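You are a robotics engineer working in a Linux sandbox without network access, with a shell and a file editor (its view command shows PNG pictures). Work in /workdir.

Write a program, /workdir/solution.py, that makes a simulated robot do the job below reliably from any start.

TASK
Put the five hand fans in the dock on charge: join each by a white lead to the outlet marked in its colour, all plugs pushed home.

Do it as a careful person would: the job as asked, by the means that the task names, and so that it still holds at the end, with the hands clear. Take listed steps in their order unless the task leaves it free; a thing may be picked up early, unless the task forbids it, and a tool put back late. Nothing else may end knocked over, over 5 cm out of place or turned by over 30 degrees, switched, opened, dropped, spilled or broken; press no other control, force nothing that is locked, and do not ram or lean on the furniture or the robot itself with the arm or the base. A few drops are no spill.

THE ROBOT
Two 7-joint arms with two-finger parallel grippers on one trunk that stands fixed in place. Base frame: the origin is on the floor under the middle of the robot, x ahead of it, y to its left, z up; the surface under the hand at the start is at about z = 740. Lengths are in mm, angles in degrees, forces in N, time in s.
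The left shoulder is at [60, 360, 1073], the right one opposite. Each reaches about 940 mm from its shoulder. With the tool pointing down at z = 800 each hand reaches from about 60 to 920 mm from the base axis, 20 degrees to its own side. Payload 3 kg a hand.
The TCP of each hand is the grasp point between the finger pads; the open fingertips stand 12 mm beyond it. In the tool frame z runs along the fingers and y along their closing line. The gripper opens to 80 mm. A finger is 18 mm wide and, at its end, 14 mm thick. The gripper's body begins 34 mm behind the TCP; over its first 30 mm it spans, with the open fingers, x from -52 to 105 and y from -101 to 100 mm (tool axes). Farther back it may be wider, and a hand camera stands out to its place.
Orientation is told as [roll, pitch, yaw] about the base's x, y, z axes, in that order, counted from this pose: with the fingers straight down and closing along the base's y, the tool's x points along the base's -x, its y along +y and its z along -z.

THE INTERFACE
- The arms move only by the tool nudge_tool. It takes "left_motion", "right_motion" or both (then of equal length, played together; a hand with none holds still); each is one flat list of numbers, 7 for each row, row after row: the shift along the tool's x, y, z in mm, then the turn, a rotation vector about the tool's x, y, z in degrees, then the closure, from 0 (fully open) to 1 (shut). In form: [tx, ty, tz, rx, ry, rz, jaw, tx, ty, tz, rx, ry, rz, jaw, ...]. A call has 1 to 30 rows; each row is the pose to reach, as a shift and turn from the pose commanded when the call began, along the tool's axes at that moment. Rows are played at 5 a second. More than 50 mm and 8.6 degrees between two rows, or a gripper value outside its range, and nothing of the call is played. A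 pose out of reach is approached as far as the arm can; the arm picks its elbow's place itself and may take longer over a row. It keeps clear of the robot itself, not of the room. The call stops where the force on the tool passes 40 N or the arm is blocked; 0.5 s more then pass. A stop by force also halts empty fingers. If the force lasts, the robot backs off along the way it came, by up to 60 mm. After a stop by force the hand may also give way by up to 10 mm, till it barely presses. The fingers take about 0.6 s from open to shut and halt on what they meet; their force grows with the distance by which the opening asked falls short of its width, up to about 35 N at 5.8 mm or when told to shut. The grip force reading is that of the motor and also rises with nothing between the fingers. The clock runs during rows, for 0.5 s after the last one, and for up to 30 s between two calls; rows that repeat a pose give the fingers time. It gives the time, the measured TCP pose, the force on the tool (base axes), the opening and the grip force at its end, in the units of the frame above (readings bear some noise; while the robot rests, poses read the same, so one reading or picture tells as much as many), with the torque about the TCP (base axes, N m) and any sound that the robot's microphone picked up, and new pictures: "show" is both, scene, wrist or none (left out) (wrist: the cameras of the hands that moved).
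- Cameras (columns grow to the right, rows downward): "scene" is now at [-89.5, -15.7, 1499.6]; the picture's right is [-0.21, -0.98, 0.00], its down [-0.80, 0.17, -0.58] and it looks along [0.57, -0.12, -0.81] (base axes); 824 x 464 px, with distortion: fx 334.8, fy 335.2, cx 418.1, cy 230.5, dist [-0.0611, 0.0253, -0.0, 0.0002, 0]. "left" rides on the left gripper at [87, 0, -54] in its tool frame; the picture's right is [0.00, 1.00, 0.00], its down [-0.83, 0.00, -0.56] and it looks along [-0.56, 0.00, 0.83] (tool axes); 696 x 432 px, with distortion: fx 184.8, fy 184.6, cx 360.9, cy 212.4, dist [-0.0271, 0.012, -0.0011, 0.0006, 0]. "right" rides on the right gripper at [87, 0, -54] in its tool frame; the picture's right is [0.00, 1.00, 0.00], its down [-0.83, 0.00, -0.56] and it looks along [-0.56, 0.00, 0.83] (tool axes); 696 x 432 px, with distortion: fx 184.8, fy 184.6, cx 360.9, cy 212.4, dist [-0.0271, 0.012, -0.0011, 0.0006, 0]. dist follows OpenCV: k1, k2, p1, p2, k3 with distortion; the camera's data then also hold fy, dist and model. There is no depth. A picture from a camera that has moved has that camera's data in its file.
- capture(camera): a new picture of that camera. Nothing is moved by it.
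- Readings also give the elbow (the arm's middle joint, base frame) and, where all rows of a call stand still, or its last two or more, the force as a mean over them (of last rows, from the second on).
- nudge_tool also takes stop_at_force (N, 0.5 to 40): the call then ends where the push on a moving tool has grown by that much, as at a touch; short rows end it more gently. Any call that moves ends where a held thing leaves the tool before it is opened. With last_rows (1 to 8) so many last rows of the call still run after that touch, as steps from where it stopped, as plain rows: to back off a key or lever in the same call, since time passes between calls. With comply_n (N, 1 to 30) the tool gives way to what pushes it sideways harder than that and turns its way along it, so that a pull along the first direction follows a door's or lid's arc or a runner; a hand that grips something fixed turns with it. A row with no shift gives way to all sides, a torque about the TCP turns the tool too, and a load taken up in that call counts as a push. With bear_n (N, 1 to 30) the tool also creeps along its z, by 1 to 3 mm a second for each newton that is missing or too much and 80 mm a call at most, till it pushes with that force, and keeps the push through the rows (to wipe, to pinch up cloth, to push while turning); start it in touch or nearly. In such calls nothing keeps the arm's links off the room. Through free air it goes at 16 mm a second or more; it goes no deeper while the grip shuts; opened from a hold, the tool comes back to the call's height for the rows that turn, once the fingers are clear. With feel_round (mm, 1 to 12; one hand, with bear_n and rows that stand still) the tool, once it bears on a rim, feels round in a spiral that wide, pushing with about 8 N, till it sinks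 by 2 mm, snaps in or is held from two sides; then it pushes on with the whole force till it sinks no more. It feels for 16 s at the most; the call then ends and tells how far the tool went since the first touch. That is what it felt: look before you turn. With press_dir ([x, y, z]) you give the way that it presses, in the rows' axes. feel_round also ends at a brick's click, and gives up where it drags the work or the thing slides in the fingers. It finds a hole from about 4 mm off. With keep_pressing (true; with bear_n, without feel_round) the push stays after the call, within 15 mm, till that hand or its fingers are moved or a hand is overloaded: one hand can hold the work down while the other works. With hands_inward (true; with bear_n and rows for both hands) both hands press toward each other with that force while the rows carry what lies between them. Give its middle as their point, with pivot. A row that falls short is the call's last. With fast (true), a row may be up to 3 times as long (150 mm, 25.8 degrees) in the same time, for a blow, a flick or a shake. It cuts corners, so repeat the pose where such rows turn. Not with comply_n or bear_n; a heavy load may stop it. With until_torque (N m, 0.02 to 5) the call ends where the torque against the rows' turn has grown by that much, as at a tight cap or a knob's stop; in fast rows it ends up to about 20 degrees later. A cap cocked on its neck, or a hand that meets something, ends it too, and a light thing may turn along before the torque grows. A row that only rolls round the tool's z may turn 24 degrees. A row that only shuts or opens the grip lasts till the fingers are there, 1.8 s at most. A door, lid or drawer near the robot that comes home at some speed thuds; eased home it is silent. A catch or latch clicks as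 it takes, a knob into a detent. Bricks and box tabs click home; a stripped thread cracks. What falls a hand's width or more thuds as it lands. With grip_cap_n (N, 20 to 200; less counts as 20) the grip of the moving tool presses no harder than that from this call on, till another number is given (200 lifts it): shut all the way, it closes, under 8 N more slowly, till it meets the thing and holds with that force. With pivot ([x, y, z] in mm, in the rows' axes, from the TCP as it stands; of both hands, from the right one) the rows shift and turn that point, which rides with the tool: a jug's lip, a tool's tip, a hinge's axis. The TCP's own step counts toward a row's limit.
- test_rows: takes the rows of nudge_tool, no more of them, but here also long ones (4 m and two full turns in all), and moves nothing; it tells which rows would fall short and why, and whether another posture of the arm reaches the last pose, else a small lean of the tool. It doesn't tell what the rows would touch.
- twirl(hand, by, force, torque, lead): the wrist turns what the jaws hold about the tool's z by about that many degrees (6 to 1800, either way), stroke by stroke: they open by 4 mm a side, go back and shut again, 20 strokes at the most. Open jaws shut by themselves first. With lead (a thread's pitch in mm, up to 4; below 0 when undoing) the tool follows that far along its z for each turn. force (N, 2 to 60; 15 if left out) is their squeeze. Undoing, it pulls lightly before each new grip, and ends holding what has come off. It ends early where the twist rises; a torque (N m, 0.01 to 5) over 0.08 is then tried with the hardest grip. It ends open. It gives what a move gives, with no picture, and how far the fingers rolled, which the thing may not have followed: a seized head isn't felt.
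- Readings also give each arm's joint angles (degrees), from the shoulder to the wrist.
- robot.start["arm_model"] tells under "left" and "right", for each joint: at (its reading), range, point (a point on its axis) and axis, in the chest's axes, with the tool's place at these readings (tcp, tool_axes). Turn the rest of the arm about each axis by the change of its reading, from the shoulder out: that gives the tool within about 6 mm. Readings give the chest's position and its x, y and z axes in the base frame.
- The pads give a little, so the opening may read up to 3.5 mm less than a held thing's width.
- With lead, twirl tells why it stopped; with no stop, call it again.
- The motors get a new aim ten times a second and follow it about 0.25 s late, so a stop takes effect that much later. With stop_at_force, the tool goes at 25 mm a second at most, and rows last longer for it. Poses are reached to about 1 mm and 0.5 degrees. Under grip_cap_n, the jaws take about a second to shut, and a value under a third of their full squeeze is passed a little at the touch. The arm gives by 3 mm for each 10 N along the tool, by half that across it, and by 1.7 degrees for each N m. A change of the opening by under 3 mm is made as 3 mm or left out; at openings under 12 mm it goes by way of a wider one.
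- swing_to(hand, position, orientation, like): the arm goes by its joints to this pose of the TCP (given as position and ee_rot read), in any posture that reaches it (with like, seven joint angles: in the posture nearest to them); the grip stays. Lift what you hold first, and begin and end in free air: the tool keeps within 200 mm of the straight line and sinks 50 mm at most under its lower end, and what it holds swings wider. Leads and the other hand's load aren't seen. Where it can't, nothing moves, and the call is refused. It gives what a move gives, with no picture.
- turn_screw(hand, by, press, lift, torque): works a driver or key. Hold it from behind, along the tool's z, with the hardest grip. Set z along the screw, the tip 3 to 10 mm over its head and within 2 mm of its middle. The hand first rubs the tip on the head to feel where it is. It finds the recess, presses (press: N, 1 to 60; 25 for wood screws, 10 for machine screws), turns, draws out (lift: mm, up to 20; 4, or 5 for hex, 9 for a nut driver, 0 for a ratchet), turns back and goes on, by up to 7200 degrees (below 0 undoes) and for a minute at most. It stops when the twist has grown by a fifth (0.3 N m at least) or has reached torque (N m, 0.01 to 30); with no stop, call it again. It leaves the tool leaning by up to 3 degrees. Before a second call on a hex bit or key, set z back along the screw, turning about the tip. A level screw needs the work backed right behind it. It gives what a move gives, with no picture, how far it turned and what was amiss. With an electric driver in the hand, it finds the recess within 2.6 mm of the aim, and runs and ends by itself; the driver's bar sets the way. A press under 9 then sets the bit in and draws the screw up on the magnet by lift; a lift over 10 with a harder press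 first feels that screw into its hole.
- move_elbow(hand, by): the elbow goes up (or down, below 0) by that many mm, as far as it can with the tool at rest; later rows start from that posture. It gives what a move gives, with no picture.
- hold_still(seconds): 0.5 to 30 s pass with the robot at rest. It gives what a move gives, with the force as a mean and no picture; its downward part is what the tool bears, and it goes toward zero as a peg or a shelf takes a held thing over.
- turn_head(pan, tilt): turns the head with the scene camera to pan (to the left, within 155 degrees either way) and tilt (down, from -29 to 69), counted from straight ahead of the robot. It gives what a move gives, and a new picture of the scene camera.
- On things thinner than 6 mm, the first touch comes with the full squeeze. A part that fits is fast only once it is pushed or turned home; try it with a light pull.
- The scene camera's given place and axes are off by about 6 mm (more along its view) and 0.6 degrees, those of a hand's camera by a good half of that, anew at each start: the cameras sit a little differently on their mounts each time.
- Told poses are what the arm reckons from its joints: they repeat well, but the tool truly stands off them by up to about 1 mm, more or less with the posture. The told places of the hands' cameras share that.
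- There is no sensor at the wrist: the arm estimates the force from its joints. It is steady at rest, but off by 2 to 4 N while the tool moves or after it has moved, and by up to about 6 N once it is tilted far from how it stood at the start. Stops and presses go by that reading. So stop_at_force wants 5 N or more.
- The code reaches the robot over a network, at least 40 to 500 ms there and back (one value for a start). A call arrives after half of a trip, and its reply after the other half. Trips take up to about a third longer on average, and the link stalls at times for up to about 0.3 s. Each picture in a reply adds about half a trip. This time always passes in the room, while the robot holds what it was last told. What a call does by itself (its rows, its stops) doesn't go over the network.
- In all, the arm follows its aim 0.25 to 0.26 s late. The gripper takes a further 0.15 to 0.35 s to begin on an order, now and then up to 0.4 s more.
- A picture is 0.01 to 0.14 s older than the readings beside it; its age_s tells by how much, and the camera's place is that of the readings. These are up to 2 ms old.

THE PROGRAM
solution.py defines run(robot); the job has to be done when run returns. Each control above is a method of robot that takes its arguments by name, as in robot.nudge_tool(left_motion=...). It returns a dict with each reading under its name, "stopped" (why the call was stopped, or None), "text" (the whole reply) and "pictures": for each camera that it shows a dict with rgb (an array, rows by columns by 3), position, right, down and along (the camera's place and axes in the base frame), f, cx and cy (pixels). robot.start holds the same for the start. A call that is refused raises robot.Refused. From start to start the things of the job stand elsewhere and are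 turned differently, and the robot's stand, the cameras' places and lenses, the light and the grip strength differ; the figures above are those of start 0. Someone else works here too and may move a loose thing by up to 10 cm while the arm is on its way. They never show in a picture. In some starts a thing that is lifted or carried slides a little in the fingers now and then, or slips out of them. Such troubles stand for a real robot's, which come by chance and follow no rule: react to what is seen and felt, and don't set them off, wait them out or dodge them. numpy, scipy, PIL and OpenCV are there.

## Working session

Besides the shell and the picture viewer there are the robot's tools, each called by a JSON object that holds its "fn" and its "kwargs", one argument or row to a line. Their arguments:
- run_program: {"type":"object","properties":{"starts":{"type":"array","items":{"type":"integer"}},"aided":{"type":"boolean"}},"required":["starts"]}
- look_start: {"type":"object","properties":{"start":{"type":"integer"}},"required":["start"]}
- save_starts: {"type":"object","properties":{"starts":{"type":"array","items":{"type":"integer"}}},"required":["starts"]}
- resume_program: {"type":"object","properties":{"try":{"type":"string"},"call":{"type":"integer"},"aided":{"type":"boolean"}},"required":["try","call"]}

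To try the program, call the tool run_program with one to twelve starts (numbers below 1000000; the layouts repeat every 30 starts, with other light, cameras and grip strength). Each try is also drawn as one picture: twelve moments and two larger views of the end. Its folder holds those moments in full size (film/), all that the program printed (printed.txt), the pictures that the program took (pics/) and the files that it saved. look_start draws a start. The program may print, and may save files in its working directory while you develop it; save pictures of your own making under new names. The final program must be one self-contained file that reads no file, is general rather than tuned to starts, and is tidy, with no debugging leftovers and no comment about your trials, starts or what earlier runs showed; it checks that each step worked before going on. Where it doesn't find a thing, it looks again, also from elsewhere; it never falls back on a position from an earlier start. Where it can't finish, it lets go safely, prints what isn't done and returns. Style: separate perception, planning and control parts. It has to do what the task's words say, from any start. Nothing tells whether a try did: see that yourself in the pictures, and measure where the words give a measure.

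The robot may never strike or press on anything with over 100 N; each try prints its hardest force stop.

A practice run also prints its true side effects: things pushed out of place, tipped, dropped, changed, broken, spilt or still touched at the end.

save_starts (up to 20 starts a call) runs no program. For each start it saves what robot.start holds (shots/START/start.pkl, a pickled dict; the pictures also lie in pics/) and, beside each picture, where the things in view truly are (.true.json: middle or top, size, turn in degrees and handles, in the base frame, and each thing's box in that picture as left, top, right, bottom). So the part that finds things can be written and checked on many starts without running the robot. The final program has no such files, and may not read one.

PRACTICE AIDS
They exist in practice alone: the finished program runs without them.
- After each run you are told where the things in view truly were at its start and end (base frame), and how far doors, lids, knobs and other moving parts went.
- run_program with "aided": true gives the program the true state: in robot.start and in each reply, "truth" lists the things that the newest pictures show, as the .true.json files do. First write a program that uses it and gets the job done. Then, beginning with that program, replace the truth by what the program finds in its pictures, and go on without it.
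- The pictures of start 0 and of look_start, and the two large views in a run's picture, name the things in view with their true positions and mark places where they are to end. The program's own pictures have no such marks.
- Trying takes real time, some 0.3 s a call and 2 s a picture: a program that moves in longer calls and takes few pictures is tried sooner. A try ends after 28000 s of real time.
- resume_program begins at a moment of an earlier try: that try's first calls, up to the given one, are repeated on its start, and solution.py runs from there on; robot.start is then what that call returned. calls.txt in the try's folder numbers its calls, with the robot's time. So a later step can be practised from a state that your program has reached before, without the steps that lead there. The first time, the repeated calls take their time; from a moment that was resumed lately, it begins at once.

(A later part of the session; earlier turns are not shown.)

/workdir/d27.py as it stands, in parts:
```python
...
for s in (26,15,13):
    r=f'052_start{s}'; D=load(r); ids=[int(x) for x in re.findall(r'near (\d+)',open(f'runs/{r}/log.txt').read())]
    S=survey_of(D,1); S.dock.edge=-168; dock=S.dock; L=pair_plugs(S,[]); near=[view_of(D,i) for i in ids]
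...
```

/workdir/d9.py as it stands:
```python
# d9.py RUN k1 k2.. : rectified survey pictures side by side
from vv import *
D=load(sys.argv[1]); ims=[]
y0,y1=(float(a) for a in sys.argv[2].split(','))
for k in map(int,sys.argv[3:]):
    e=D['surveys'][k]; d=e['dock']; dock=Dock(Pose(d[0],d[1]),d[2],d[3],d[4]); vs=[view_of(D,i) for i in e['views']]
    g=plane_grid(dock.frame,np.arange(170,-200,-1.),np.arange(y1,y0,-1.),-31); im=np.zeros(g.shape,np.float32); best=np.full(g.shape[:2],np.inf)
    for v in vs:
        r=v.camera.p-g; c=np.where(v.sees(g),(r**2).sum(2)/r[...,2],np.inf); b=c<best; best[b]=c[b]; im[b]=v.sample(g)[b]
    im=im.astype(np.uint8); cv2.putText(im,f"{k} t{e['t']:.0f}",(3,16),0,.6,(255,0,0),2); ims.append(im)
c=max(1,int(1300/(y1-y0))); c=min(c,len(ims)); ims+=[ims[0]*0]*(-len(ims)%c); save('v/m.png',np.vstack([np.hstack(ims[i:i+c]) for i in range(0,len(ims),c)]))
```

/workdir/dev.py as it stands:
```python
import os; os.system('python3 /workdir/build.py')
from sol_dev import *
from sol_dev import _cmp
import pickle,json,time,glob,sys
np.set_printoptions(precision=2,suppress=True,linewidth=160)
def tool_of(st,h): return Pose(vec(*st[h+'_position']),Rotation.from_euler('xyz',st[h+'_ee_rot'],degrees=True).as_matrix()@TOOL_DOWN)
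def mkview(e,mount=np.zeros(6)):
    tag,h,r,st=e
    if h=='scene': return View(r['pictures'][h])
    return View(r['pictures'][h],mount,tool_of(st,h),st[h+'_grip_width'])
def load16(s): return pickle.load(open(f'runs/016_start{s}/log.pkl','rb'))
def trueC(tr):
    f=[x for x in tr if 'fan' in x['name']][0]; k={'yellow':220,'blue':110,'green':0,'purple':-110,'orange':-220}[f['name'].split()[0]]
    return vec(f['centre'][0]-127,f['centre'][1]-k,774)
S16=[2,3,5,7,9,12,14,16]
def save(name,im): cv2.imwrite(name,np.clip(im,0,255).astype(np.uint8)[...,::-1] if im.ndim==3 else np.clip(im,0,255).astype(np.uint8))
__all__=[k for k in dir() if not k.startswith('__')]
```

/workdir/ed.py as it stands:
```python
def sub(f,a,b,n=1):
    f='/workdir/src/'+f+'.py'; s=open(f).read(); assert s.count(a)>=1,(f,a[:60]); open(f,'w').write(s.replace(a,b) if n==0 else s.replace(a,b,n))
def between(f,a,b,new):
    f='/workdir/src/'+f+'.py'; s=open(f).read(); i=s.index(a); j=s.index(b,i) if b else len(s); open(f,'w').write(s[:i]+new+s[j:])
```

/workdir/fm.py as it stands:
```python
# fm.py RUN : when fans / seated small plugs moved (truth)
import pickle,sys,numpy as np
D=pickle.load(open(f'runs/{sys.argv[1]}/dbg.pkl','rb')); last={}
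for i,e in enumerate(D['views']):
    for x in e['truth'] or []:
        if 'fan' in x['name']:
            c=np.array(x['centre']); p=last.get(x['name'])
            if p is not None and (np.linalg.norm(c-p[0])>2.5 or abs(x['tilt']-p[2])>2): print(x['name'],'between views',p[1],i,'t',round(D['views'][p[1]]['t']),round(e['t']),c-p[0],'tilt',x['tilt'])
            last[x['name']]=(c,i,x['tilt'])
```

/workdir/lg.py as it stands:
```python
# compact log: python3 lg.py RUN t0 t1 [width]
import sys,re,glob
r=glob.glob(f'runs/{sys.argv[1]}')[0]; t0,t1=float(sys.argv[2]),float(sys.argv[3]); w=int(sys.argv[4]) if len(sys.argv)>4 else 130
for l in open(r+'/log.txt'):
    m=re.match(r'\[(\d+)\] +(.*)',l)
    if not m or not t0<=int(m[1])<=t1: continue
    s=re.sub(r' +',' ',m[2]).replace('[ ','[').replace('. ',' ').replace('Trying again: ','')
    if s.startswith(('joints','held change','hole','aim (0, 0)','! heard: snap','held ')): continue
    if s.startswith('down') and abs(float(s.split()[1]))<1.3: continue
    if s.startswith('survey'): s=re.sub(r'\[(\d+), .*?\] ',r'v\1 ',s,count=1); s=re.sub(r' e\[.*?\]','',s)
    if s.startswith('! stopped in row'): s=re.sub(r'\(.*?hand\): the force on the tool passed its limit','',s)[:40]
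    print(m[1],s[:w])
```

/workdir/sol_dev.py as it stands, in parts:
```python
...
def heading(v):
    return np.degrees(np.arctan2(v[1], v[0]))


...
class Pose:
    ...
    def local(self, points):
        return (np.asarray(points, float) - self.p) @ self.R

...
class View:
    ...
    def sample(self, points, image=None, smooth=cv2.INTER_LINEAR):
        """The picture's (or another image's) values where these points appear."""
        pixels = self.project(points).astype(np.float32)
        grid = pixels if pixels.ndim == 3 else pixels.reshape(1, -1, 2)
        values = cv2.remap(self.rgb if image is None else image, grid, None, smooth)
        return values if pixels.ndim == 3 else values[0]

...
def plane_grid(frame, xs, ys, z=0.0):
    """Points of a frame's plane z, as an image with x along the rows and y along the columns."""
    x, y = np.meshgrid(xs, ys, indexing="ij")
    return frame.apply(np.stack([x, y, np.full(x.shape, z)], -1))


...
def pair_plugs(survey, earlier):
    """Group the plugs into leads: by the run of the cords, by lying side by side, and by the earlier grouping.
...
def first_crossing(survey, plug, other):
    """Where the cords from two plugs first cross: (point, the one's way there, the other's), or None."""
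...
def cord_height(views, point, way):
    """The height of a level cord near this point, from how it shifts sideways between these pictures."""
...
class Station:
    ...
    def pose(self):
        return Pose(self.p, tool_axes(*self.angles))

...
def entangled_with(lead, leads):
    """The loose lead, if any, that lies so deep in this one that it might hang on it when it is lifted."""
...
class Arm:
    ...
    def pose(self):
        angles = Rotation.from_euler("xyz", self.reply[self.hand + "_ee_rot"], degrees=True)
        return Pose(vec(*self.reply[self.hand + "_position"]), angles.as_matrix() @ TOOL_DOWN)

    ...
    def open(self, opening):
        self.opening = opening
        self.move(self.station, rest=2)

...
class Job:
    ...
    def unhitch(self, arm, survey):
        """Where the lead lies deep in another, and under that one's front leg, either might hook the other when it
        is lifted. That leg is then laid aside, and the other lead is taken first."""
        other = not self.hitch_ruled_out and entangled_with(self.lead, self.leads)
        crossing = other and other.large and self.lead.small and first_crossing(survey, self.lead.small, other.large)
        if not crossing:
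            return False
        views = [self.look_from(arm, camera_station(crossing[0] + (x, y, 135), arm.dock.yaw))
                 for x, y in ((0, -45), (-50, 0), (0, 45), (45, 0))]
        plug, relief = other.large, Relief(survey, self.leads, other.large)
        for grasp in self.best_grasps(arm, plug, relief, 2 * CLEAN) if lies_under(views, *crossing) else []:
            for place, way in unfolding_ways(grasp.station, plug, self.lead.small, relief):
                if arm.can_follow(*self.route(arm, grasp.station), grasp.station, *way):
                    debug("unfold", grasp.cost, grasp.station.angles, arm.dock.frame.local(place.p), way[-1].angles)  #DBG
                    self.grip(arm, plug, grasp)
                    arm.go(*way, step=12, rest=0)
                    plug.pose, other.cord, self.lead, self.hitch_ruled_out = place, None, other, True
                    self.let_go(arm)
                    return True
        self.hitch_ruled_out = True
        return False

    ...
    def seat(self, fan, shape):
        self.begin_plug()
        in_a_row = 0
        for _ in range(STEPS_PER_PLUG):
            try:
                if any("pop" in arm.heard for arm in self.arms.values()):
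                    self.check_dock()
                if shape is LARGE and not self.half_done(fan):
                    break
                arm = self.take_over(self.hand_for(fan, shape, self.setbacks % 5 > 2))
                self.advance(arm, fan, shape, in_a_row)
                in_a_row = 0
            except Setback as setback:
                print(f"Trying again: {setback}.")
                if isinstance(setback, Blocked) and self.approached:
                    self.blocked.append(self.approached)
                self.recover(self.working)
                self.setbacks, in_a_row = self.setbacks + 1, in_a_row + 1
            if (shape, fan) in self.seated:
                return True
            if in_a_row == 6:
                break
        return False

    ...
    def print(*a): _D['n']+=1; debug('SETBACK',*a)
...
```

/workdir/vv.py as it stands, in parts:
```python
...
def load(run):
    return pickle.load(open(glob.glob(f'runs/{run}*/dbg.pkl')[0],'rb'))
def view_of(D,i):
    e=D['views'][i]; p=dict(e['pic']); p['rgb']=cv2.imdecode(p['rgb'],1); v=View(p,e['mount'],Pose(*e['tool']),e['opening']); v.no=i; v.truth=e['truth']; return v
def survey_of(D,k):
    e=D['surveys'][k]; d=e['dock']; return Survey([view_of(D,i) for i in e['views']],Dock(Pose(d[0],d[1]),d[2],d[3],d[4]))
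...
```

```bash
cd /workdir; python3 fm.py 054_start26; python3 fm.py 054_start15; cat > ov.py <<'E'
# overview: python3 ov.py RUN [t0 t1]
import sys,re,glob
r=glob.glob(f'runs/{sys.argv[1]}')[0]; t0,t1=(map(float,sys.argv[2:4]) if len(sys.argv)>3 else (0,1e9)); out=[]; n=0
for l in open(r+'/log.txt'):
    m=re.match(r'\[(\d+)\] +(.*)',l)
    if not m or not t0<=int(m[1])<=t1: continue
    s=m[2]; w=s.split()
    if w[0]=='push': n+=1; continue
    if 'heard: snap' in s: out.append(f'SNAP({n+1})'); n=-1
    elif w[0]=='FAN': out.append(f'\n{m[1]} FAN{w[1]}')
    elif w[0]=='SETBACK': out.append(f'\n  {m[1]} !'+s[8:].replace('Trying again: ','').replace('the ',''))
    elif w[0] in('carry','scrape'): out.append(w[0]+w[1][0])
    elif w[0]=='layout': out.append(f'{m[1]}:spread'+w[2][0])
    elif w[0] in('haul','unfold','final','sweep'): out.append(f'{m[1]}:'+w[0])
    elif w[0]=='heights': out.append(s)
    elif 'PINNED' in s: out.append(f'{m[1]}:PINNED')
    elif 'at 40 N' in s: out.append(f'{m[1]}:40N')
    elif 'left the tool' in s: out.append(f'{m[1]}:SLIP')
    elif 'heard' in s: out.append(f'{m[1]}:'+re.search(r'heard: (\w+)',s)[1])
print(*out)
E
python3 ov.py 054_start26; python3 ov.py 054_start15
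```

```text
75 FAN2 carrys carrys 191:spreadl carrys 279:40N SNAP(2) carryl SNAP(2) 
453 FAN1 heights 2.78 2.17 SNAP(3) scrapel carryl 
  633 !left arm didn't get through. carryl SNAP(2) 
734 FAN3 SNAP(4) carryl carryl SNAP(3) 
960 FAN0 carrys SNAP(7) 1102:haul SNAP(2) 
1204 FAN4 1218:final 
1246 FAN4 1271:spreads 
  1288 !fingers met something above table. 
  1306 !no lead is in sight. 
  1333 !no lead is in sight. 1360:haul 
  1384 !fingers missed cord. 1403:haul 
  1428 !fingers missed cord. 
  1449 !no lead is in sight. 1472:final 
1504 FAN4 
  1531 !no lead is in sight. 
  1555 !no lead is in sight. 
  1581 !no lead is in sight. 1608:haul 
  1630 !fingers missed cord. 1651:haul 
  1675 !fingers missed cord. 
  1695 !no lead is in sight. 1718:final 
  1723 !Not done: small plug for fan 5 from left isn't home. 
  1723 !Not done: large plug for fan 5 from left isn't home.

77 FAN2 carrys 
  142 !right arm didn't get through. 
  186 !fingers didn't shut cleanly on small plug. carrys 263:spreadl 
  342 !small plug isn't in sight. 378:spreadl SNAP(5) carryl carryl carryl carryl carryl carryl carryl carryl 
  1029 !large plug isn't in sight. 1085:haul carryl 
  1174 !fingers didn't shut cleanly on large plug. carryl 
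  1241 !fingers didn't shut cleanly on large plug. SNAP(2) 
1316 FAN1 heights 2.56 3.95 1359:unfold 1405:spreadl carrys SNAP(2) carryl SNAP(5) 
1650 FAN3 SNAP(2) carryl SNAP(2) 
1821 FAN0 
  1840 !small plug isn't in sight. 1890:haul carrys carrys 2072:spreads 
  2304 !small plug didn't go into its hole. carrys 2386:thud carrys 2465:spreadl carrys SNAP(20) carryl SNAP(2) 
2702 FAN4 2722:spreadl SNAP(2) carryl SNAP(2) 2944:final
```

```bash
cd /workdir && python3 lg.py 054_start26 70 520 130 | grep -v "aim\|push\|scene\|tether\|grip" | head -60; python3 d9.py 054_start26 -420,440 0 4 8 9 2>&1 | tail -1
```

```text
75 survey 0 v5 10 plugs; 
75 FAN 2 -168.0
102 survey 1 v18 10 plugs; 
102 leads *[-91,34 -125,51 d7c] [-83,-209 -120,-216 d17c] [-5,175 -43,167 d13c] [-95,162 -129,178 d10c] [0,-203 -35,-218 d35c]
102 leaning False 0.0 -0.01 0.49
102 carry small 0.0 [328.1 74.1 753.2] [62.6 0 0 ] [287.8 -5.4 743.8] -105.0
117 close 23 s[328 74 744.] h62 r0 p-0 s0.94 e[1.5 0.3 -0.2] tilt90
129 no regrasp False
148 survey 2 v24 10 plugs; 
148 leads [-83,-209 -121,-216 d17c] [-5,175 -42,167 d12c] [-95,161 -130,178 d8c] [0,-204 -35,-218 d20c] *[-111,-46 -125,50 d42c]
148 leaning True 0.01 -0.05 0.47
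148 carry small 0.0 [307.9 -6.8 753.2] [57.9 0 0 ] [317.8 -35.3 743.8] -105.0
162 close 29 s[312 -7 744.] h55 r0 p-0 s0.86 e[0.6 0.2 0.8] tilt87
172 down 1.35 [-2.8 0.5 0.6]
173 no regrasp False
191 survey 3 v30 10 plugs; 
191 leads [-83,-209 -120,-216 d17c] [-95,161 -129,178 d7c] [-5,175 -42,167 d12c] [0,-204 -35,-218 d18c] *[-96,-68 -125,49 d27c]
191 leaning True 0.0 -0.05 0.49
191 layout right large 0.0 [64.1 0 0 ] [90 0 0.] [[-80.0, -450.0, -30.0], [-80.0, -65.0, -29.0]]
205 close 35 l[294 89 745.] h64 r0 p-0 s0.84 e[2.1 -0.1 -1 ] tilt90
256 survey 4 v36 12 plugs; s[322 -324 747.] h-80 r90 p0 s0.67 FALSE / s[315 -287 747.] h103 r90 p0 s0.59 FALSE
256 leads *[-79,-456 -82,-67 d15c] [-5,175 -42,167 d12c] [-95,162 -130,178 d8c] [0,-203 -35,-218 d22c] [-83,-209 -120,-216 d25c] [-97,
256 leaning False 0.0 -0.01 0.5
256 carry small 0.0 [339.8 -416.9 753.2] [-76.6 0 0 ] [397.8 -380.3 743.8] 105.0
274 close 42 s[340 -415 744.] h-76 r0 p-0 s0.81 e[0.6 0.3 -0.2] tilt90
279 ! stopped in row 4  at 40 N (the reading
286 no regrasp False
307 survey 5 v43 10 plugs; 
307 leads [-83,-209 -131,-209 d25c] [-5,175 -43,167 d9c] [-95,162 -130,178 d7c] *[-22,-421 -81,-67 d9c] [0,-204 -35,-218 d33c]
307 leaning True 0.01 -0.04 0.47
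322 close 49 s[398 -382 744.] h-74 r0 p-0 s0.94 e[-0.1 -0.2 -0.2] tilt90
329 transfer 0 4 [-130 -0.1 -34 ]
369 after 51
386 survey 6 v52 9 plugs; 
386 lane [14.6 46 4.2] 0.88
386 leads [-5,175 -42,167 d12c] [-83,-209 -131,-209 d15c] [-95,162 -129,178 d6c] [0,-204 -35,-218 d39c] *[- -107,-3 d17]
386 leaning False 0.0 -0.02 0.49
386 carry large 0.0 [312.7 36 753.2] [18.6 0 0 ] [277.8 39.6 744.5] 15.0
401 close 57 l[311 36 745.] h-162 r0 p-0 s0.82 e[-1.9 -0.7 -0 ] tilt89
420 caged 58 l[280 39 745.] h-164 r0 p0 s0.72 e[-0.2 -0.1 1.5] tilt94
423 transfer 0 6 [-130 50 -34.]
453 after 60
453 FAN 1 -168.0
472 survey 7 v61 8 plugs; 
472 leads *[-95,163 -129,179 d3c] [0,-203 -36,-217 d15c] [-84,-208 -131,-207 d14c] [-5,176 -42,168 d14c]
472 overlaps [0, 0, 2757]
493 heights 2.78 2.17
493 leaning True 0.01 -0.02 0.47
498 close 70 s[324 203 744.] h-113 r0 p-0 s0.96 e[-0 0.9 -0.4] tilt90
505 transfer 0 4 [-130 143 -34.]
```

```bash
cd /workdir && python3 lg.py 054_start26 505 1340 140 | grep "leads\|FAN\|survey\|haul\|carry\|layout\|SETB\|stopped" | cut -c1-150 | head -50; cat > d28.py <<'E'
from vv import *
D=load('054_start26'); S=survey_of(D,7); S.dock.edge=-168; dock=S.dock; L=pair_plugs(S,[])
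l,o=[(l,o) for l in L for o in [entangled_with(l,L)] if o][0]
A,B=sorted((l,o),key=lambda l:np.mean([p.pose.p[0] for p in l.plugs]))
c=first_crossing(S,A.small,B.large); print(dock.frame.local(c[0]),heading(c[1]),heading(c[2]))
near=[view_of(D,i) for i in range(66,70)]
for way in c[1:]:
    print([round(cord_height(near,c[0]+k*way,way)-dock.table,1) for k in (-25,-20,-15,-10,10,15,20,25)])
ims=[]
for v in near:
    g=plane_grid(Pose(c[0],dock.frame.R),np.arange(35,-35,-.2),np.arange(35,-35,-.2)); im=v.sample(g,smooth=cv2.INTER_CUBIC).clip(0,255).astype(np.uint8)
    for way in c[1:]:
        for k in (-14,0,14): q=k*way; cv2.circle(im,(int(175-q[1]*5),int(175-q[0]*5)),2,(255,0,0),-1)
    ims.append(im)
save('v/m.png',np.hstack(ims))
E
python3 d28.py
```

```text
565 survey 8 v73 7 plugs; l[327 159 748.] h176 r3 p-19 s0.81 tilt70 / s[341 189 747.] h180 r90 p0 s0.53 FALSE / s[340 202 747.] h1 r90 p0 s0.49 
565 leads [-84,-208 -131,-207 d13c] [0,-203 -36,-216 d14c] *[- -92,119 d19]
602 survey 9 v79 7 plugs; l[327 145 749.] h-173 r1 p-20 s0.81 tilt69 / s[342 202 747.] h179 r90 p-0 s0.63 tilt90 / l[339 191 749.] h177 r90 p0 s
602 leads [0,-203 -36,-216 d14c] [-84,-208 -131,-207 d13c] [-77,162 - d60] *[- -92,104 d16]
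602 carry large 0.0 [326.9 144.7 755.4] [-172.7 0 0 ] [277.5 190 744.7] -30.0
633 stopped out of reach [-1.4 -1.4 -0.4]
633 SETBACK the left arm didn't get through.
665 survey 10 v85 7 plugs; l[327 145 748.] h-173 r5 p-18 s0.82 tilt71 / s[327 204 747.] h-174 r90 p-0 s0.72 tilt90 / s[318 190 751.] h-179 r83 p
665 leads [0,-203 -36,-217 d10c] [-84,-208 -132,-208 d12c] [-92,163 - d60] [-101,150 - d60] *[- -92,105 d26]
665 carry large 1.2 [326.7 145.5 756.8] [7.5 -15 0 ] [277.5 145 744.7] -15.0
734 FAN 3 -168.0
755 survey 11 v94 4 plugs; 
755 leads *[-83,-209 -131,-209 d18c] [0,-204 -35,-218 d28c]
846 survey 12 v102 3 plugs; l[329 -116 749.] h-179 r90 p0 s0.65 tilt90
846 leads [0,-204 -35,-218 d32c] *[- -90,-155 d28]
846 carry large 0.0 [329.1 -116.2 755.7] [0.7 0 0 ] [277.8 9.6 744.5] -15.0
898 survey 13 v109 3 plugs; 
898 leads [0,-204 -35,-218 d34c] *[- -134,-33 d17]
898 carry large 0.0 [285.1 6.3 753.2] [-32.4 0 0 ] [277.8 -20.4 744.5] -15.0
960 FAN 0 -168.0
974 survey 14 v118 2 plugs; 
974 leads *[0,-204 -35,-218 d31c]
974 carry small 1.5 [416 -155 753.2] [-69.5 0 0 ] [277.8 9.6 743.8] -90.0
1102 survey 15 v127 2 plugs; l[316 268 749.] h170 r90 p-0 s0.66 tilt83 / l[308 193 749.] h-178 r90 p0 s0.46 tilt90
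1102 leads *[- -104,228 d26]
1102 haul 15.0 1.16 [351.7 261.5 758.1] -7.79 [296.5 145 744.7] 90.0
1157 survey 16 v133 2 plugs; l[318 198 745.] h-166 r0 p-0 s0.48 FALSE
1157 leads *[- -155,128 d32]
1204 FAN 4 -168.0
1246 survey 17 v146 2 plugs; l[315 194 749.] h-171 r90 p0 s0.61 tilt90
1246 FAN 4 -168.0
1271 survey 18 v156 1 plugs; 
1271 leads *[-93,173 - d60]
1271 layout right small 6.61 [4.7 32 0 ] [90 32 0.] [[-110.0, -210.0, -30.0], [-110.0, 175.0, -29.0]]
1288 SETBACK the fingers met something above the table.
1306 survey 19 v162 1 plugs; s[326 216 742.] h-178 r87 p-2 s0.52 tilt90
1306 SETBACK no lead is in sight.
1333 survey 20 v167 1 plugs; s[326 214 744.] h-176 r0 p-0 s0.51 tilt90
1333 SETBACK no lead is in sight.
[0]   overlaps [0, 0, 2757]
[0]   overlaps [2757, 0, 0]
[-52.7  258.92 -30.  ] 60.430994688733 98.30683977015269
[np.float64(2.1), np.float64(1.3), np.float64(1.0), np.float64(1.0), np.float64(3.1), np.float64(5.1), np.float64(1.1), np.float64(2.6)]
[np.float64(3.1), np.float64(-4.4), np.float64(8.8), np.float64(4.4), np.float64(5.9), np.float64(-0.3), np.float64(1.1), np.float64(3.1)]
```

View /workdir/v/m.png

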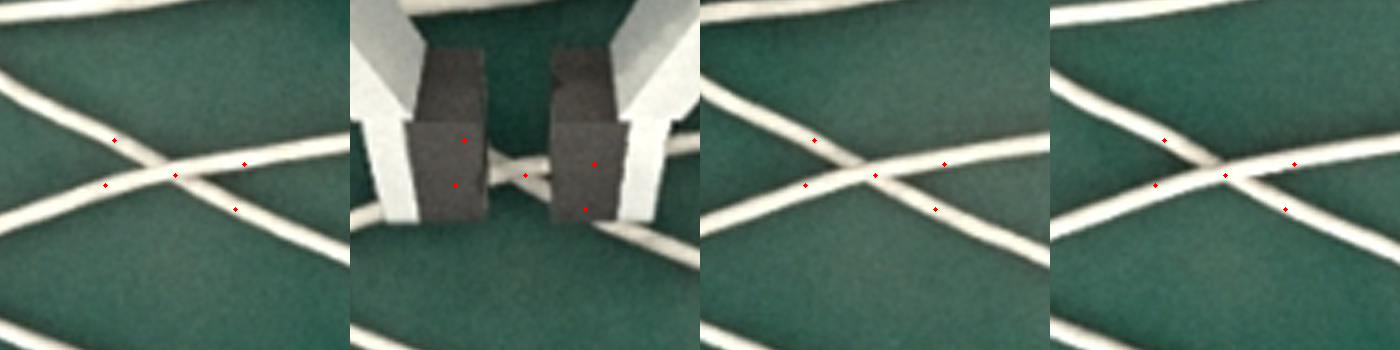

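```bash
cd /workdir && cat > e1.py <<'E'
from ed import *
sub('h_job','((0, -45), (-50, 0), (0, 45), (45, 0))','((15, -50), (-5, 0), (15, 50), (80, 0))')
E
python3 e1.py; python3 lg.py 054_start15 500 1320 150 | grep -v "aim\|push\|scene\|tether\|grip\|lane\|close" | sed 's/leads.*\*/*/' | cut -c1-140 | head -70
```

```text
522 lean 0
530 after 65
548 survey 8 v66 9 plugs; l[433 88 749.] h143 r90 p0 s0.75 tilt90
548 *[- -85,0 d18]
548 leaning False 90.0 0.01 0.47
548 carry large 0.0 [432.9 88.4 756 ] [-36.9 0 0 ] [375 163.6 744.8] -0.0
582 down 2.9 [0.2 1.6 1.3]
588 caged 72 l[377 163 749.] h-37 r90 p0 s0.77 e[1.1 -1.3 -2 ] tilt90
608 survey 9 v73 9 plugs; l[378 162 749.] h143 r90 p-0 s0.71 tilt90
608 *[- -141,73 d21]
608 leaning False 89.96 -0.0 0.47
608 carry large 0.0 [377.8 162.4 756 ] [-37.2 0 0 ] [374.7 13.6 744.8] -0.0
640 down 3.9 [0.9 1.6 -1.4]
645 caged 79 None
665 survey 10 v80 9 plugs; l[402 14 749.] h172 r90 p0 s0.66 tilt90
665 *[- -116,-74 d28]
665 leaning False 89.99 0.01 0.46
665 carry large 0.0 [401.7 14.2 756 ] [-8.5 0 0 ] [375 163.6 744.8] -0.0
698 down 3.3 [-0.6 2.5 -0.5]
704 caged 86 None
724 survey 11 v87 9 plugs; l[379 163 749.] h142 r90 p0 s0.71 tilt90
724 *[- -139,74 d21]
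724 leaning False 89.97 0.0 0.46
724 carry large 0.0 [379.3 162.6 756 ] [-38.4 0 0 ] [374.7 13.6 744.8] -0.0
756 down 3.8 [1.1 0.6 0.4]
762 caged 93 None
782 survey 12 v94 9 plugs; l[399 17 749.] h173 r90 p0 s0.66 tilt90
782 *[- -119,-71 d28]
782 leaning False 90.0 0.01 0.46
782 carry large 0.0 [399.4 17.1 756 ] [-7.4 0 0 ] [385.1 193.5 744.8] -105.0
816 down 3.3 [0.1 1.6 -0.1]
821 caged 100 l[385 187 745.] h112 r0 p0 s0.47 e[1.3 -1.3 4.7] tilt90
843 survey 13 v101 9 plugs; l[389 189 749.] h-67 r90 p-0 s0.72 tilt90
843 *[- -130,100 d106]
843 leaning False 89.99 -0.01 0.48
843 carry large 0.0 [388.9 189 756 ] [113.4 0 0 ] [384.6 -16.5 744.8] 105.0
883 down 3.6 [0.7 1.1 0.1]
888 caged 107 None
910 survey 14 v108 9 plugs; l[390 -11 749.] h93 r83 p5 s0.69 tilt90
910 *[- -128,-100 d65]
910 leaning False 83.2 4.63 -1.7
910 carry large 0.0 [390.5 -11.5 755.2] [-86.6 0 0 ] [374.9 133.6 744.8] -15.0
946 down 3.0 [-0.3 0 0.9]
951 caged 114 None
972 survey 15 v115 9 plugs; l[389 127 749.] h131 r90 p-0 s0.50 tilt90
972 *[- -129,38 d44]
972 leaning False 89.98 -0.01 0.54
972 carry large 0.0 [389.5 127.1 756 ] [-48.6 0 0 ] [374.7 43.6 744.8] -15.0
1004 down 4.5 [0 1.1 -0.6]
1009 caged 121 None
1029 survey 16 v122 9 plugs; s[390 42 745.] h147 r0 p-0 s0.53 FALSE
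1029 *[- - d60]
1029 SETBACK the large plug isn't in sight.
1058 survey 17 v127 9 plugs; s[390 41 745.] h147 r0 p-0 s0.50 FALSE
1058 *[- - d60]
1085 cord [[-98.0, -61.0, -21.0], [-70.0, -57.0, -11.0], [-43.0, -63.0, -1.0], [-14.0, -57.0, 3.0], [7.0, -36.0, 5.0], [21.0, -10.0, 2.0], [
1085 haul 10.0 0.85 [425.2 29.6 758.4] 17.53 [444.1 193.4 744.8] 90.0
1112 after 137
1132 survey 18 v138 9 plugs; 
1132 *[- -85,129 d45]
1132 leaning False 0.0 -0.12 0.46
1132 carry large 1.5 [443.2 218 753.5] [3.1 0 0 ] [374.9 103.6 744.8] -0.0
1170 caged 144 l[375 103 745.] h-178 r0 p-0 s0.66 e[-1.1 -0.8 3.7] tilt90
1174 SETBACK the fingers didn't shut cleanly on the large plug.
1196 survey 19 v145 9 plugs; 
1196 *[- -119,15 d19]
1196 leaning False 0.02 -0.11 0.47
1196 carry large 0.0 [399.8 103.7 753.5] [0.2 0 0 ] [374.9 133.6 744.8] 15.0
1237 caged 152 l[377 133 745.] h-166 r0 p0 s0.75 e[-0.6 -0.3 2.2] tilt89
1241 SETBACK the fingers didn't shut cleanly on the large plug.
```

```bash
cd /workdir && python3 lg.py 054_start15 1340 1500 150 | grep -v "aim\|push\|scene\|tether\|grip\|lane\|close" | sed 's/leads.*\*/*/' | cut -c1-140 | head -30; echo; python3 lg.py 054_start15 1820 2640 150 | grep -v "aim\|push\|scene\|tether\|lane\|close\|cord" | sed 's/leads.*\*/*/' | cut -c1-140 | head -70; python3 d9.py 054_start15 -130,520 22 23 24 29 31 34
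```

```text
1359 heights 2.56 3.95
1359 unfold 0.75 [99.2 0 0 ] [-123.5 448.4 -29.5] [-45.8 0 0 ]
1405 survey 22 v172 8 plugs; 
1405 *[14,214 -136,432 d54c]
1405 leaning False 0.01 -0.02 0.46
1405 layout left large 0.0 [-48.8 0 0 ] [89.9 0 0 ] [[-92.0, 330.0, -30.0], [-92.0, -55.0, -29.0]]
1429 down 1.4 [0.3 0.8 -1 ]
1473 survey 23 v179 8 plugs; s[415 293 747.] h-83 r90 p0 s0.83 tilt90 / l[425 37 747.] h-98 r3 p-18 s0.76 tilt72 / s[460 397 746.] h132 r16 
1473 *[-59,308 -93,-51 d31c]
1473 leaning False 15.85 -8.89 -0.94
1473 carry small 1.95 [463.1 393.5 756.5] [-48.3 -15 0 ] [475.6 418.3 744.1] -60.0
1498 down 3.58 [-1.8 -0.9 -0.4]

1821 after 214
1821 FAN 0 -170.0
1840 survey 27 v215 3 plugs; l[521 227 750.] h165 r0 p-20 s0.60 tilt64
1840 *[- 1,138 d60]
1840 SETBACK the small plug isn't in sight.
1868 survey 28 v220 3 plugs; l[521 226 749.] h158 r1 p-12 s0.62 tilt64
1868 *[- 1,137 d60]
1890 haul 170.0 20.87 [676.9 144.7 807.6] -18.4 [444.3 268.4 744.1] 45.0
1900 down -2.41 [-0.3 3.5 -0.1]
1903 grip 2.1
1943 after 230
1963 survey 29 v231 3 plugs; s[564 421 747.] h-90 r90 p0 s0.62 tilt86
1963 *[44,332 - d60]
1963 leaning False 90.0 0.0 0.51
1963 carry small 0.0 [564.2 420.5 754.8] [90.5 0 0 ] [505.6 403.3 744.1] 75.0
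1986 grip 13.4
1991 down 1.8 [-1.3 1.1 0.7]
1996 caged 237 None
2016 survey 30 v238 3 plugs; s[505 399 747.] h90 r90 p-0 s0.65 tilt75
2016 *[-14,310 - d60]
2016 leaning False 89.93 -0.0 0.51
2016 carry small 0.0 [504.7 398.7 754.8] [-89.8 0 0 ] [455.7 433.4 744.1] -90.0
2038 grip 6.9
2043 down 1.4 [-1.8 -0.5 -1.2]
2048 caged 244 None
2072 survey 31 v245 3 plugs; s[466 385 747.] h113 r90 p-0 s0.78 tilt81
2072 *[-53,296 - d60]
2072 leaning False 89.93 -0.01 0.52
2072 layout left small 0.0 [-67.5 0 0 ] [-180.1 0 0 ] [[-112.0, 225.0, -30.0], [-112.0, -160.0, -29.0]]
2096 grip 6.7
2144 survey 32 v252 4 plugs; l[395 5 749.] h-47 r90 p-0 s0.68 tilt90
2144 *[-107,220 -123,-83 d53c]
2144 leaning True 0.02 0.0 0.51
2168 grip 13.0
2168 transfer 0 4 [-130 220 -34.]
2191 ease [-40.1 10 0 ] [14.9, 23.7, -7.0, 144.1, 7.2, -29.3, 1.6]
2304 after 259
2304 SETBACK the small plug didn't go into its hole.
2317 down 2.2 [-2.2 0.7 -0.8]
2341 survey 33 v260 4 plugs; s[405 294 746.] h72 r81 p1 s0.81 tilt90
2341 *[-114,205 -72,188 d108]
2341 leaning False 81.25 0.84 -1.49
2341 carry small 1.0 [405.3 294 753.5] [-108.5 0 0 ] [455.4 328.4 744.1] -105.0
2365 grip 6.7
2375 caged 267 None
2386 ! heard: thud
2400 survey 34 v268 4 plugs; s[360 313 747.] h-49 r67 p-0 s0.76 tilt90
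2400 *[-158,224 -80,194 d115]
2400 leaning False 66.87 -0.26 -0.4
2400 carry small 2.7 [367.1 305.9 756.2] [131.3 15 0 ] [395.2 253.5 744.1] 105.0
2426 grip 6.7
2432 down 1.88 [-2.2 0.2 1.2]
2438 caged 275 None
2465 survey 35 v276 4 plugs; s[390 259 745.] h-35 r0 p-0 s0.47 tilt90
2465 *[-129,170 -79,193 d108]
2465 leaning False 0.01 -0.02 0.5
2465 layout left large 0.0 [-75.5 0 0 ] [89.9 0 0 ] [[-122.0, 285.0, -30.0], [-122.0, -100.0, -29.0]]
2487 grip 16.2
2533 survey 36 v283 4 plugs; 
2533 *[-116,173 -114,-93 d78c] [8,-196 -29,-198 d13c]
2533 leaning False 0.01 -0.0 0.48
2533 carry small 0.0 [402.6 262 753.5] [-151.7 0 0 ] [395.3 283.5 744.1] -105.0
2557 grip 12.0
2568 caged 290 s[394 280 745.] h60 r0 p-0 s0.80 e[0.8 -1.1 0.4] tilt90
2573 grip 12.2
2573 transfer 0 4 [-130 230 -34.]
2614 after 292
2631 survey 37 v293 3 plugs; 
2631 *[- -32,229 d49]
2631 leaning False 0.06 -0.14 0.47
```

View /workdir/v/m.png

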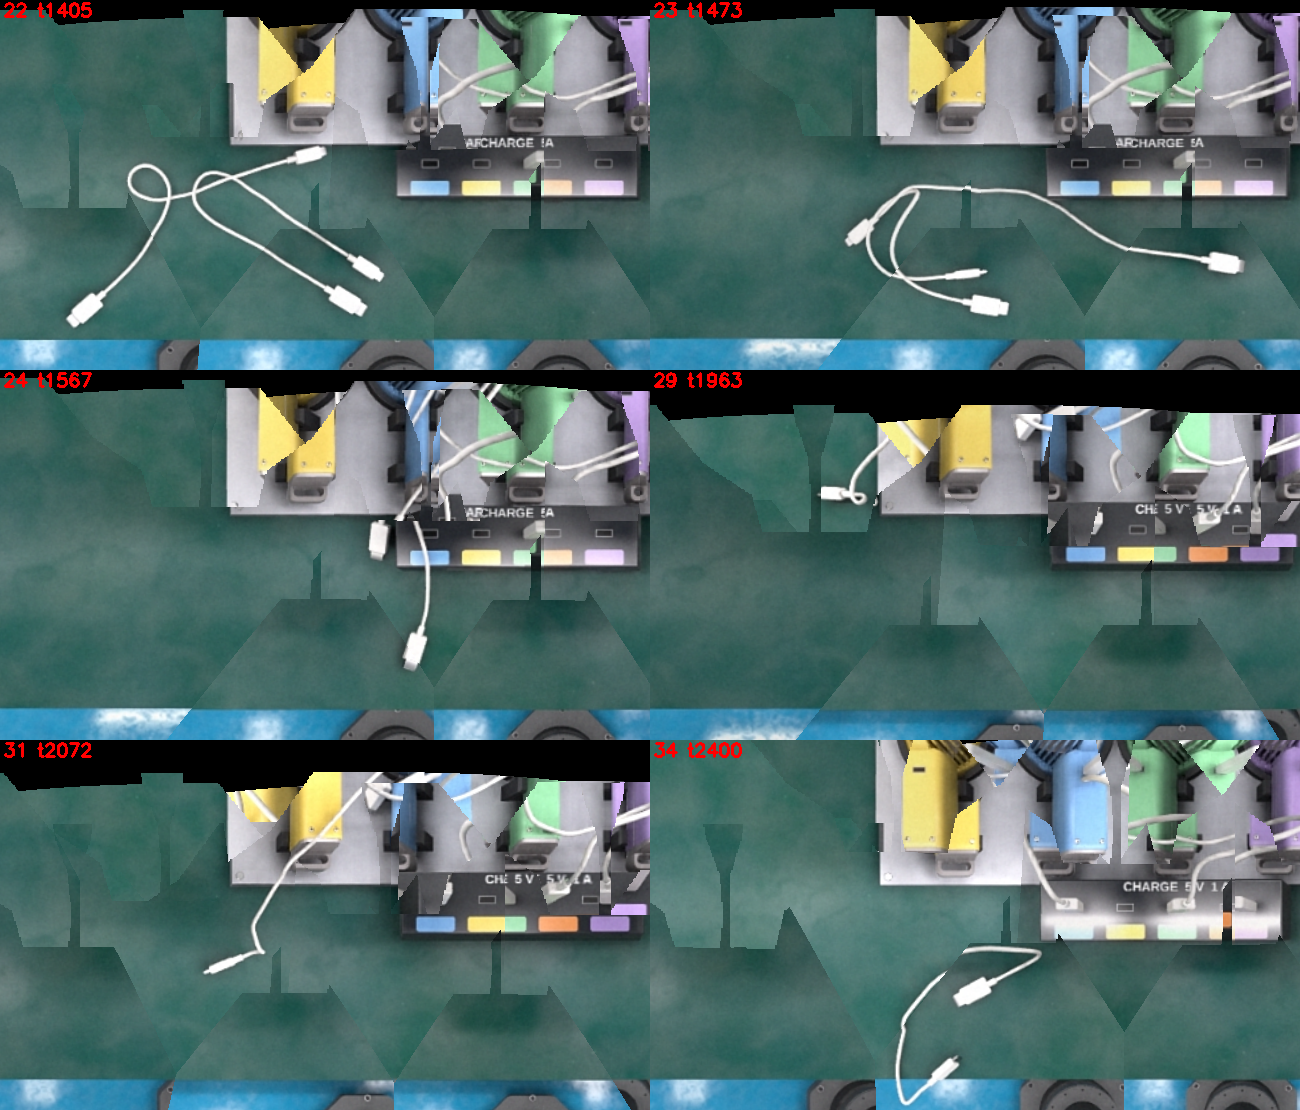

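```bash
cd /workdir && cat > st2.py <<'E'
import re,glob,collections,numpy as np
rows=[]
for r in sorted(glob.glob('runs/04[5-7]_*')+glob.glob('runs/05[3-9]_*')+glob.glob('runs/06*')):
    L=open(r+'/log.txt').read().split('\n'); g=None; cur=None
    for l in L:
        m=re.match(r'\[(\d+)\] +(.*)',l)
        if not m: continue
        w=m[2].split()
        if w[0]=='grip': g=float(w[1])
        elif w[0]=='transfer': cur=[r[5:],int(m[1]),g,0,False,None]; rows.append(cur)
        elif w[0]=='push' and cur: cur[3]+=1; cur[4]|='True' in w
for nm,sel in (('small',lambda g:g<14.5),('large',lambda g:g>=14.5)):
    d=collections.defaultdict(list)
    for x in rows:
        if sel(x[2]): d[x[2]].append(x)
    print(nm,' | '.join(f"{g}: n{len(v)} p{np.mean([x[3] for x in v]):.1f} f{sum(not x[4] for x in v)}" for g,v in sorted(d.items())))
print([x[:5] for x in rows if x[3]>8 or not x[4]])
E
python3 st2.py; python3 lg.py 054_start15 2150 2260 150 | head -20;  python3 lg.py 054_start15 2590 2615 150 | head -8
```

```text
small 11.8: n1 p8.0 f0 | 11.9: n7 p2.6 f0 | 12.1: n12 p1.8 f0 | 12.2: n54 p2.5 f1 | 12.3: n11 p2.1 f0 | 12.4: n3 p2.3 f0 | 13.0: n1 p18.0 f1
large 16.1: n9 p2.0 f0 | 16.2: n33 p2.3 f1 | 16.3: n18 p1.8 f0 | 16.4: n8 p2.8 f0 | 16.5: n18 p2.2 f0 | 16.6: n1 p1.0 f0 | 16.8: n1 p2.0 f0
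[['045_start17', 401, 12.2, 9, False], ['047_start26', 2538, 16.2, 12, False], ['054_start15', 2168, 13.0, 18, False]]
2161 close 257 s[412 309 745.] h58 r0 p0 s0.78 e[1.2 -0.1 2.4] tilt90
2168 grip 13.0
2168 transfer 0 4 [-130 220 -34.]
2177 scene 12 [-102 101 412.] [-113 8 83.] 11
2181 scene 13 [-109 253 412.] [-114 178 80.] 9
2183 scene 14 [-109 254 342.] [-114 201 8.] 8
2186 scene 15 [-23 240 251.] [-88 194 -18.] 54
2191 ease [-40.1 10 0 ] [14.9, 23.7, -7.0, 144.1, 7.2, -29.3, 1.6]
2202 aim (0, 0, 0)
2207 push [0.4 0.2 -0.7] [-2.3 2.1 -1.2] False 12.8
2208 aim (1.5, 0, 0)
2212 push [-0 -0.2 -0.3] [-1.3 1.4 1.6] False 6.7
2214 aim (-1.5, 0, 0)
2218 push [0.1 0.5 -0.8] [-1.2 1.2 0 ] False 6.7
2220 aim (3.0, 0, 3)
2224 push [-0.6 0.6 -0.4] [-1.2 1 2.2] False 6.7
2225 aim (-3.0, 0, -3)
2230 push [-0.5 -1 -0.2] [-0.9 1.2 0.7] False 6.7
2231 aim (0, 1.3, 0)
2236 push [-0.2 -0.3 -0.8] [-1.1 2.5 0.8] False 6.7
2591 scene 19 [-30 249 251.] [-68 222 -17.] 56
2600 aim (0, 0, 0)
2605 push [-0.3 0.6 -4.5] [-0.1 1.1 0.2] False 12.2
2608 push [0.5 0.5 -7.8] [-1.3 2 4.6] True 12.2
2614 after 292
```

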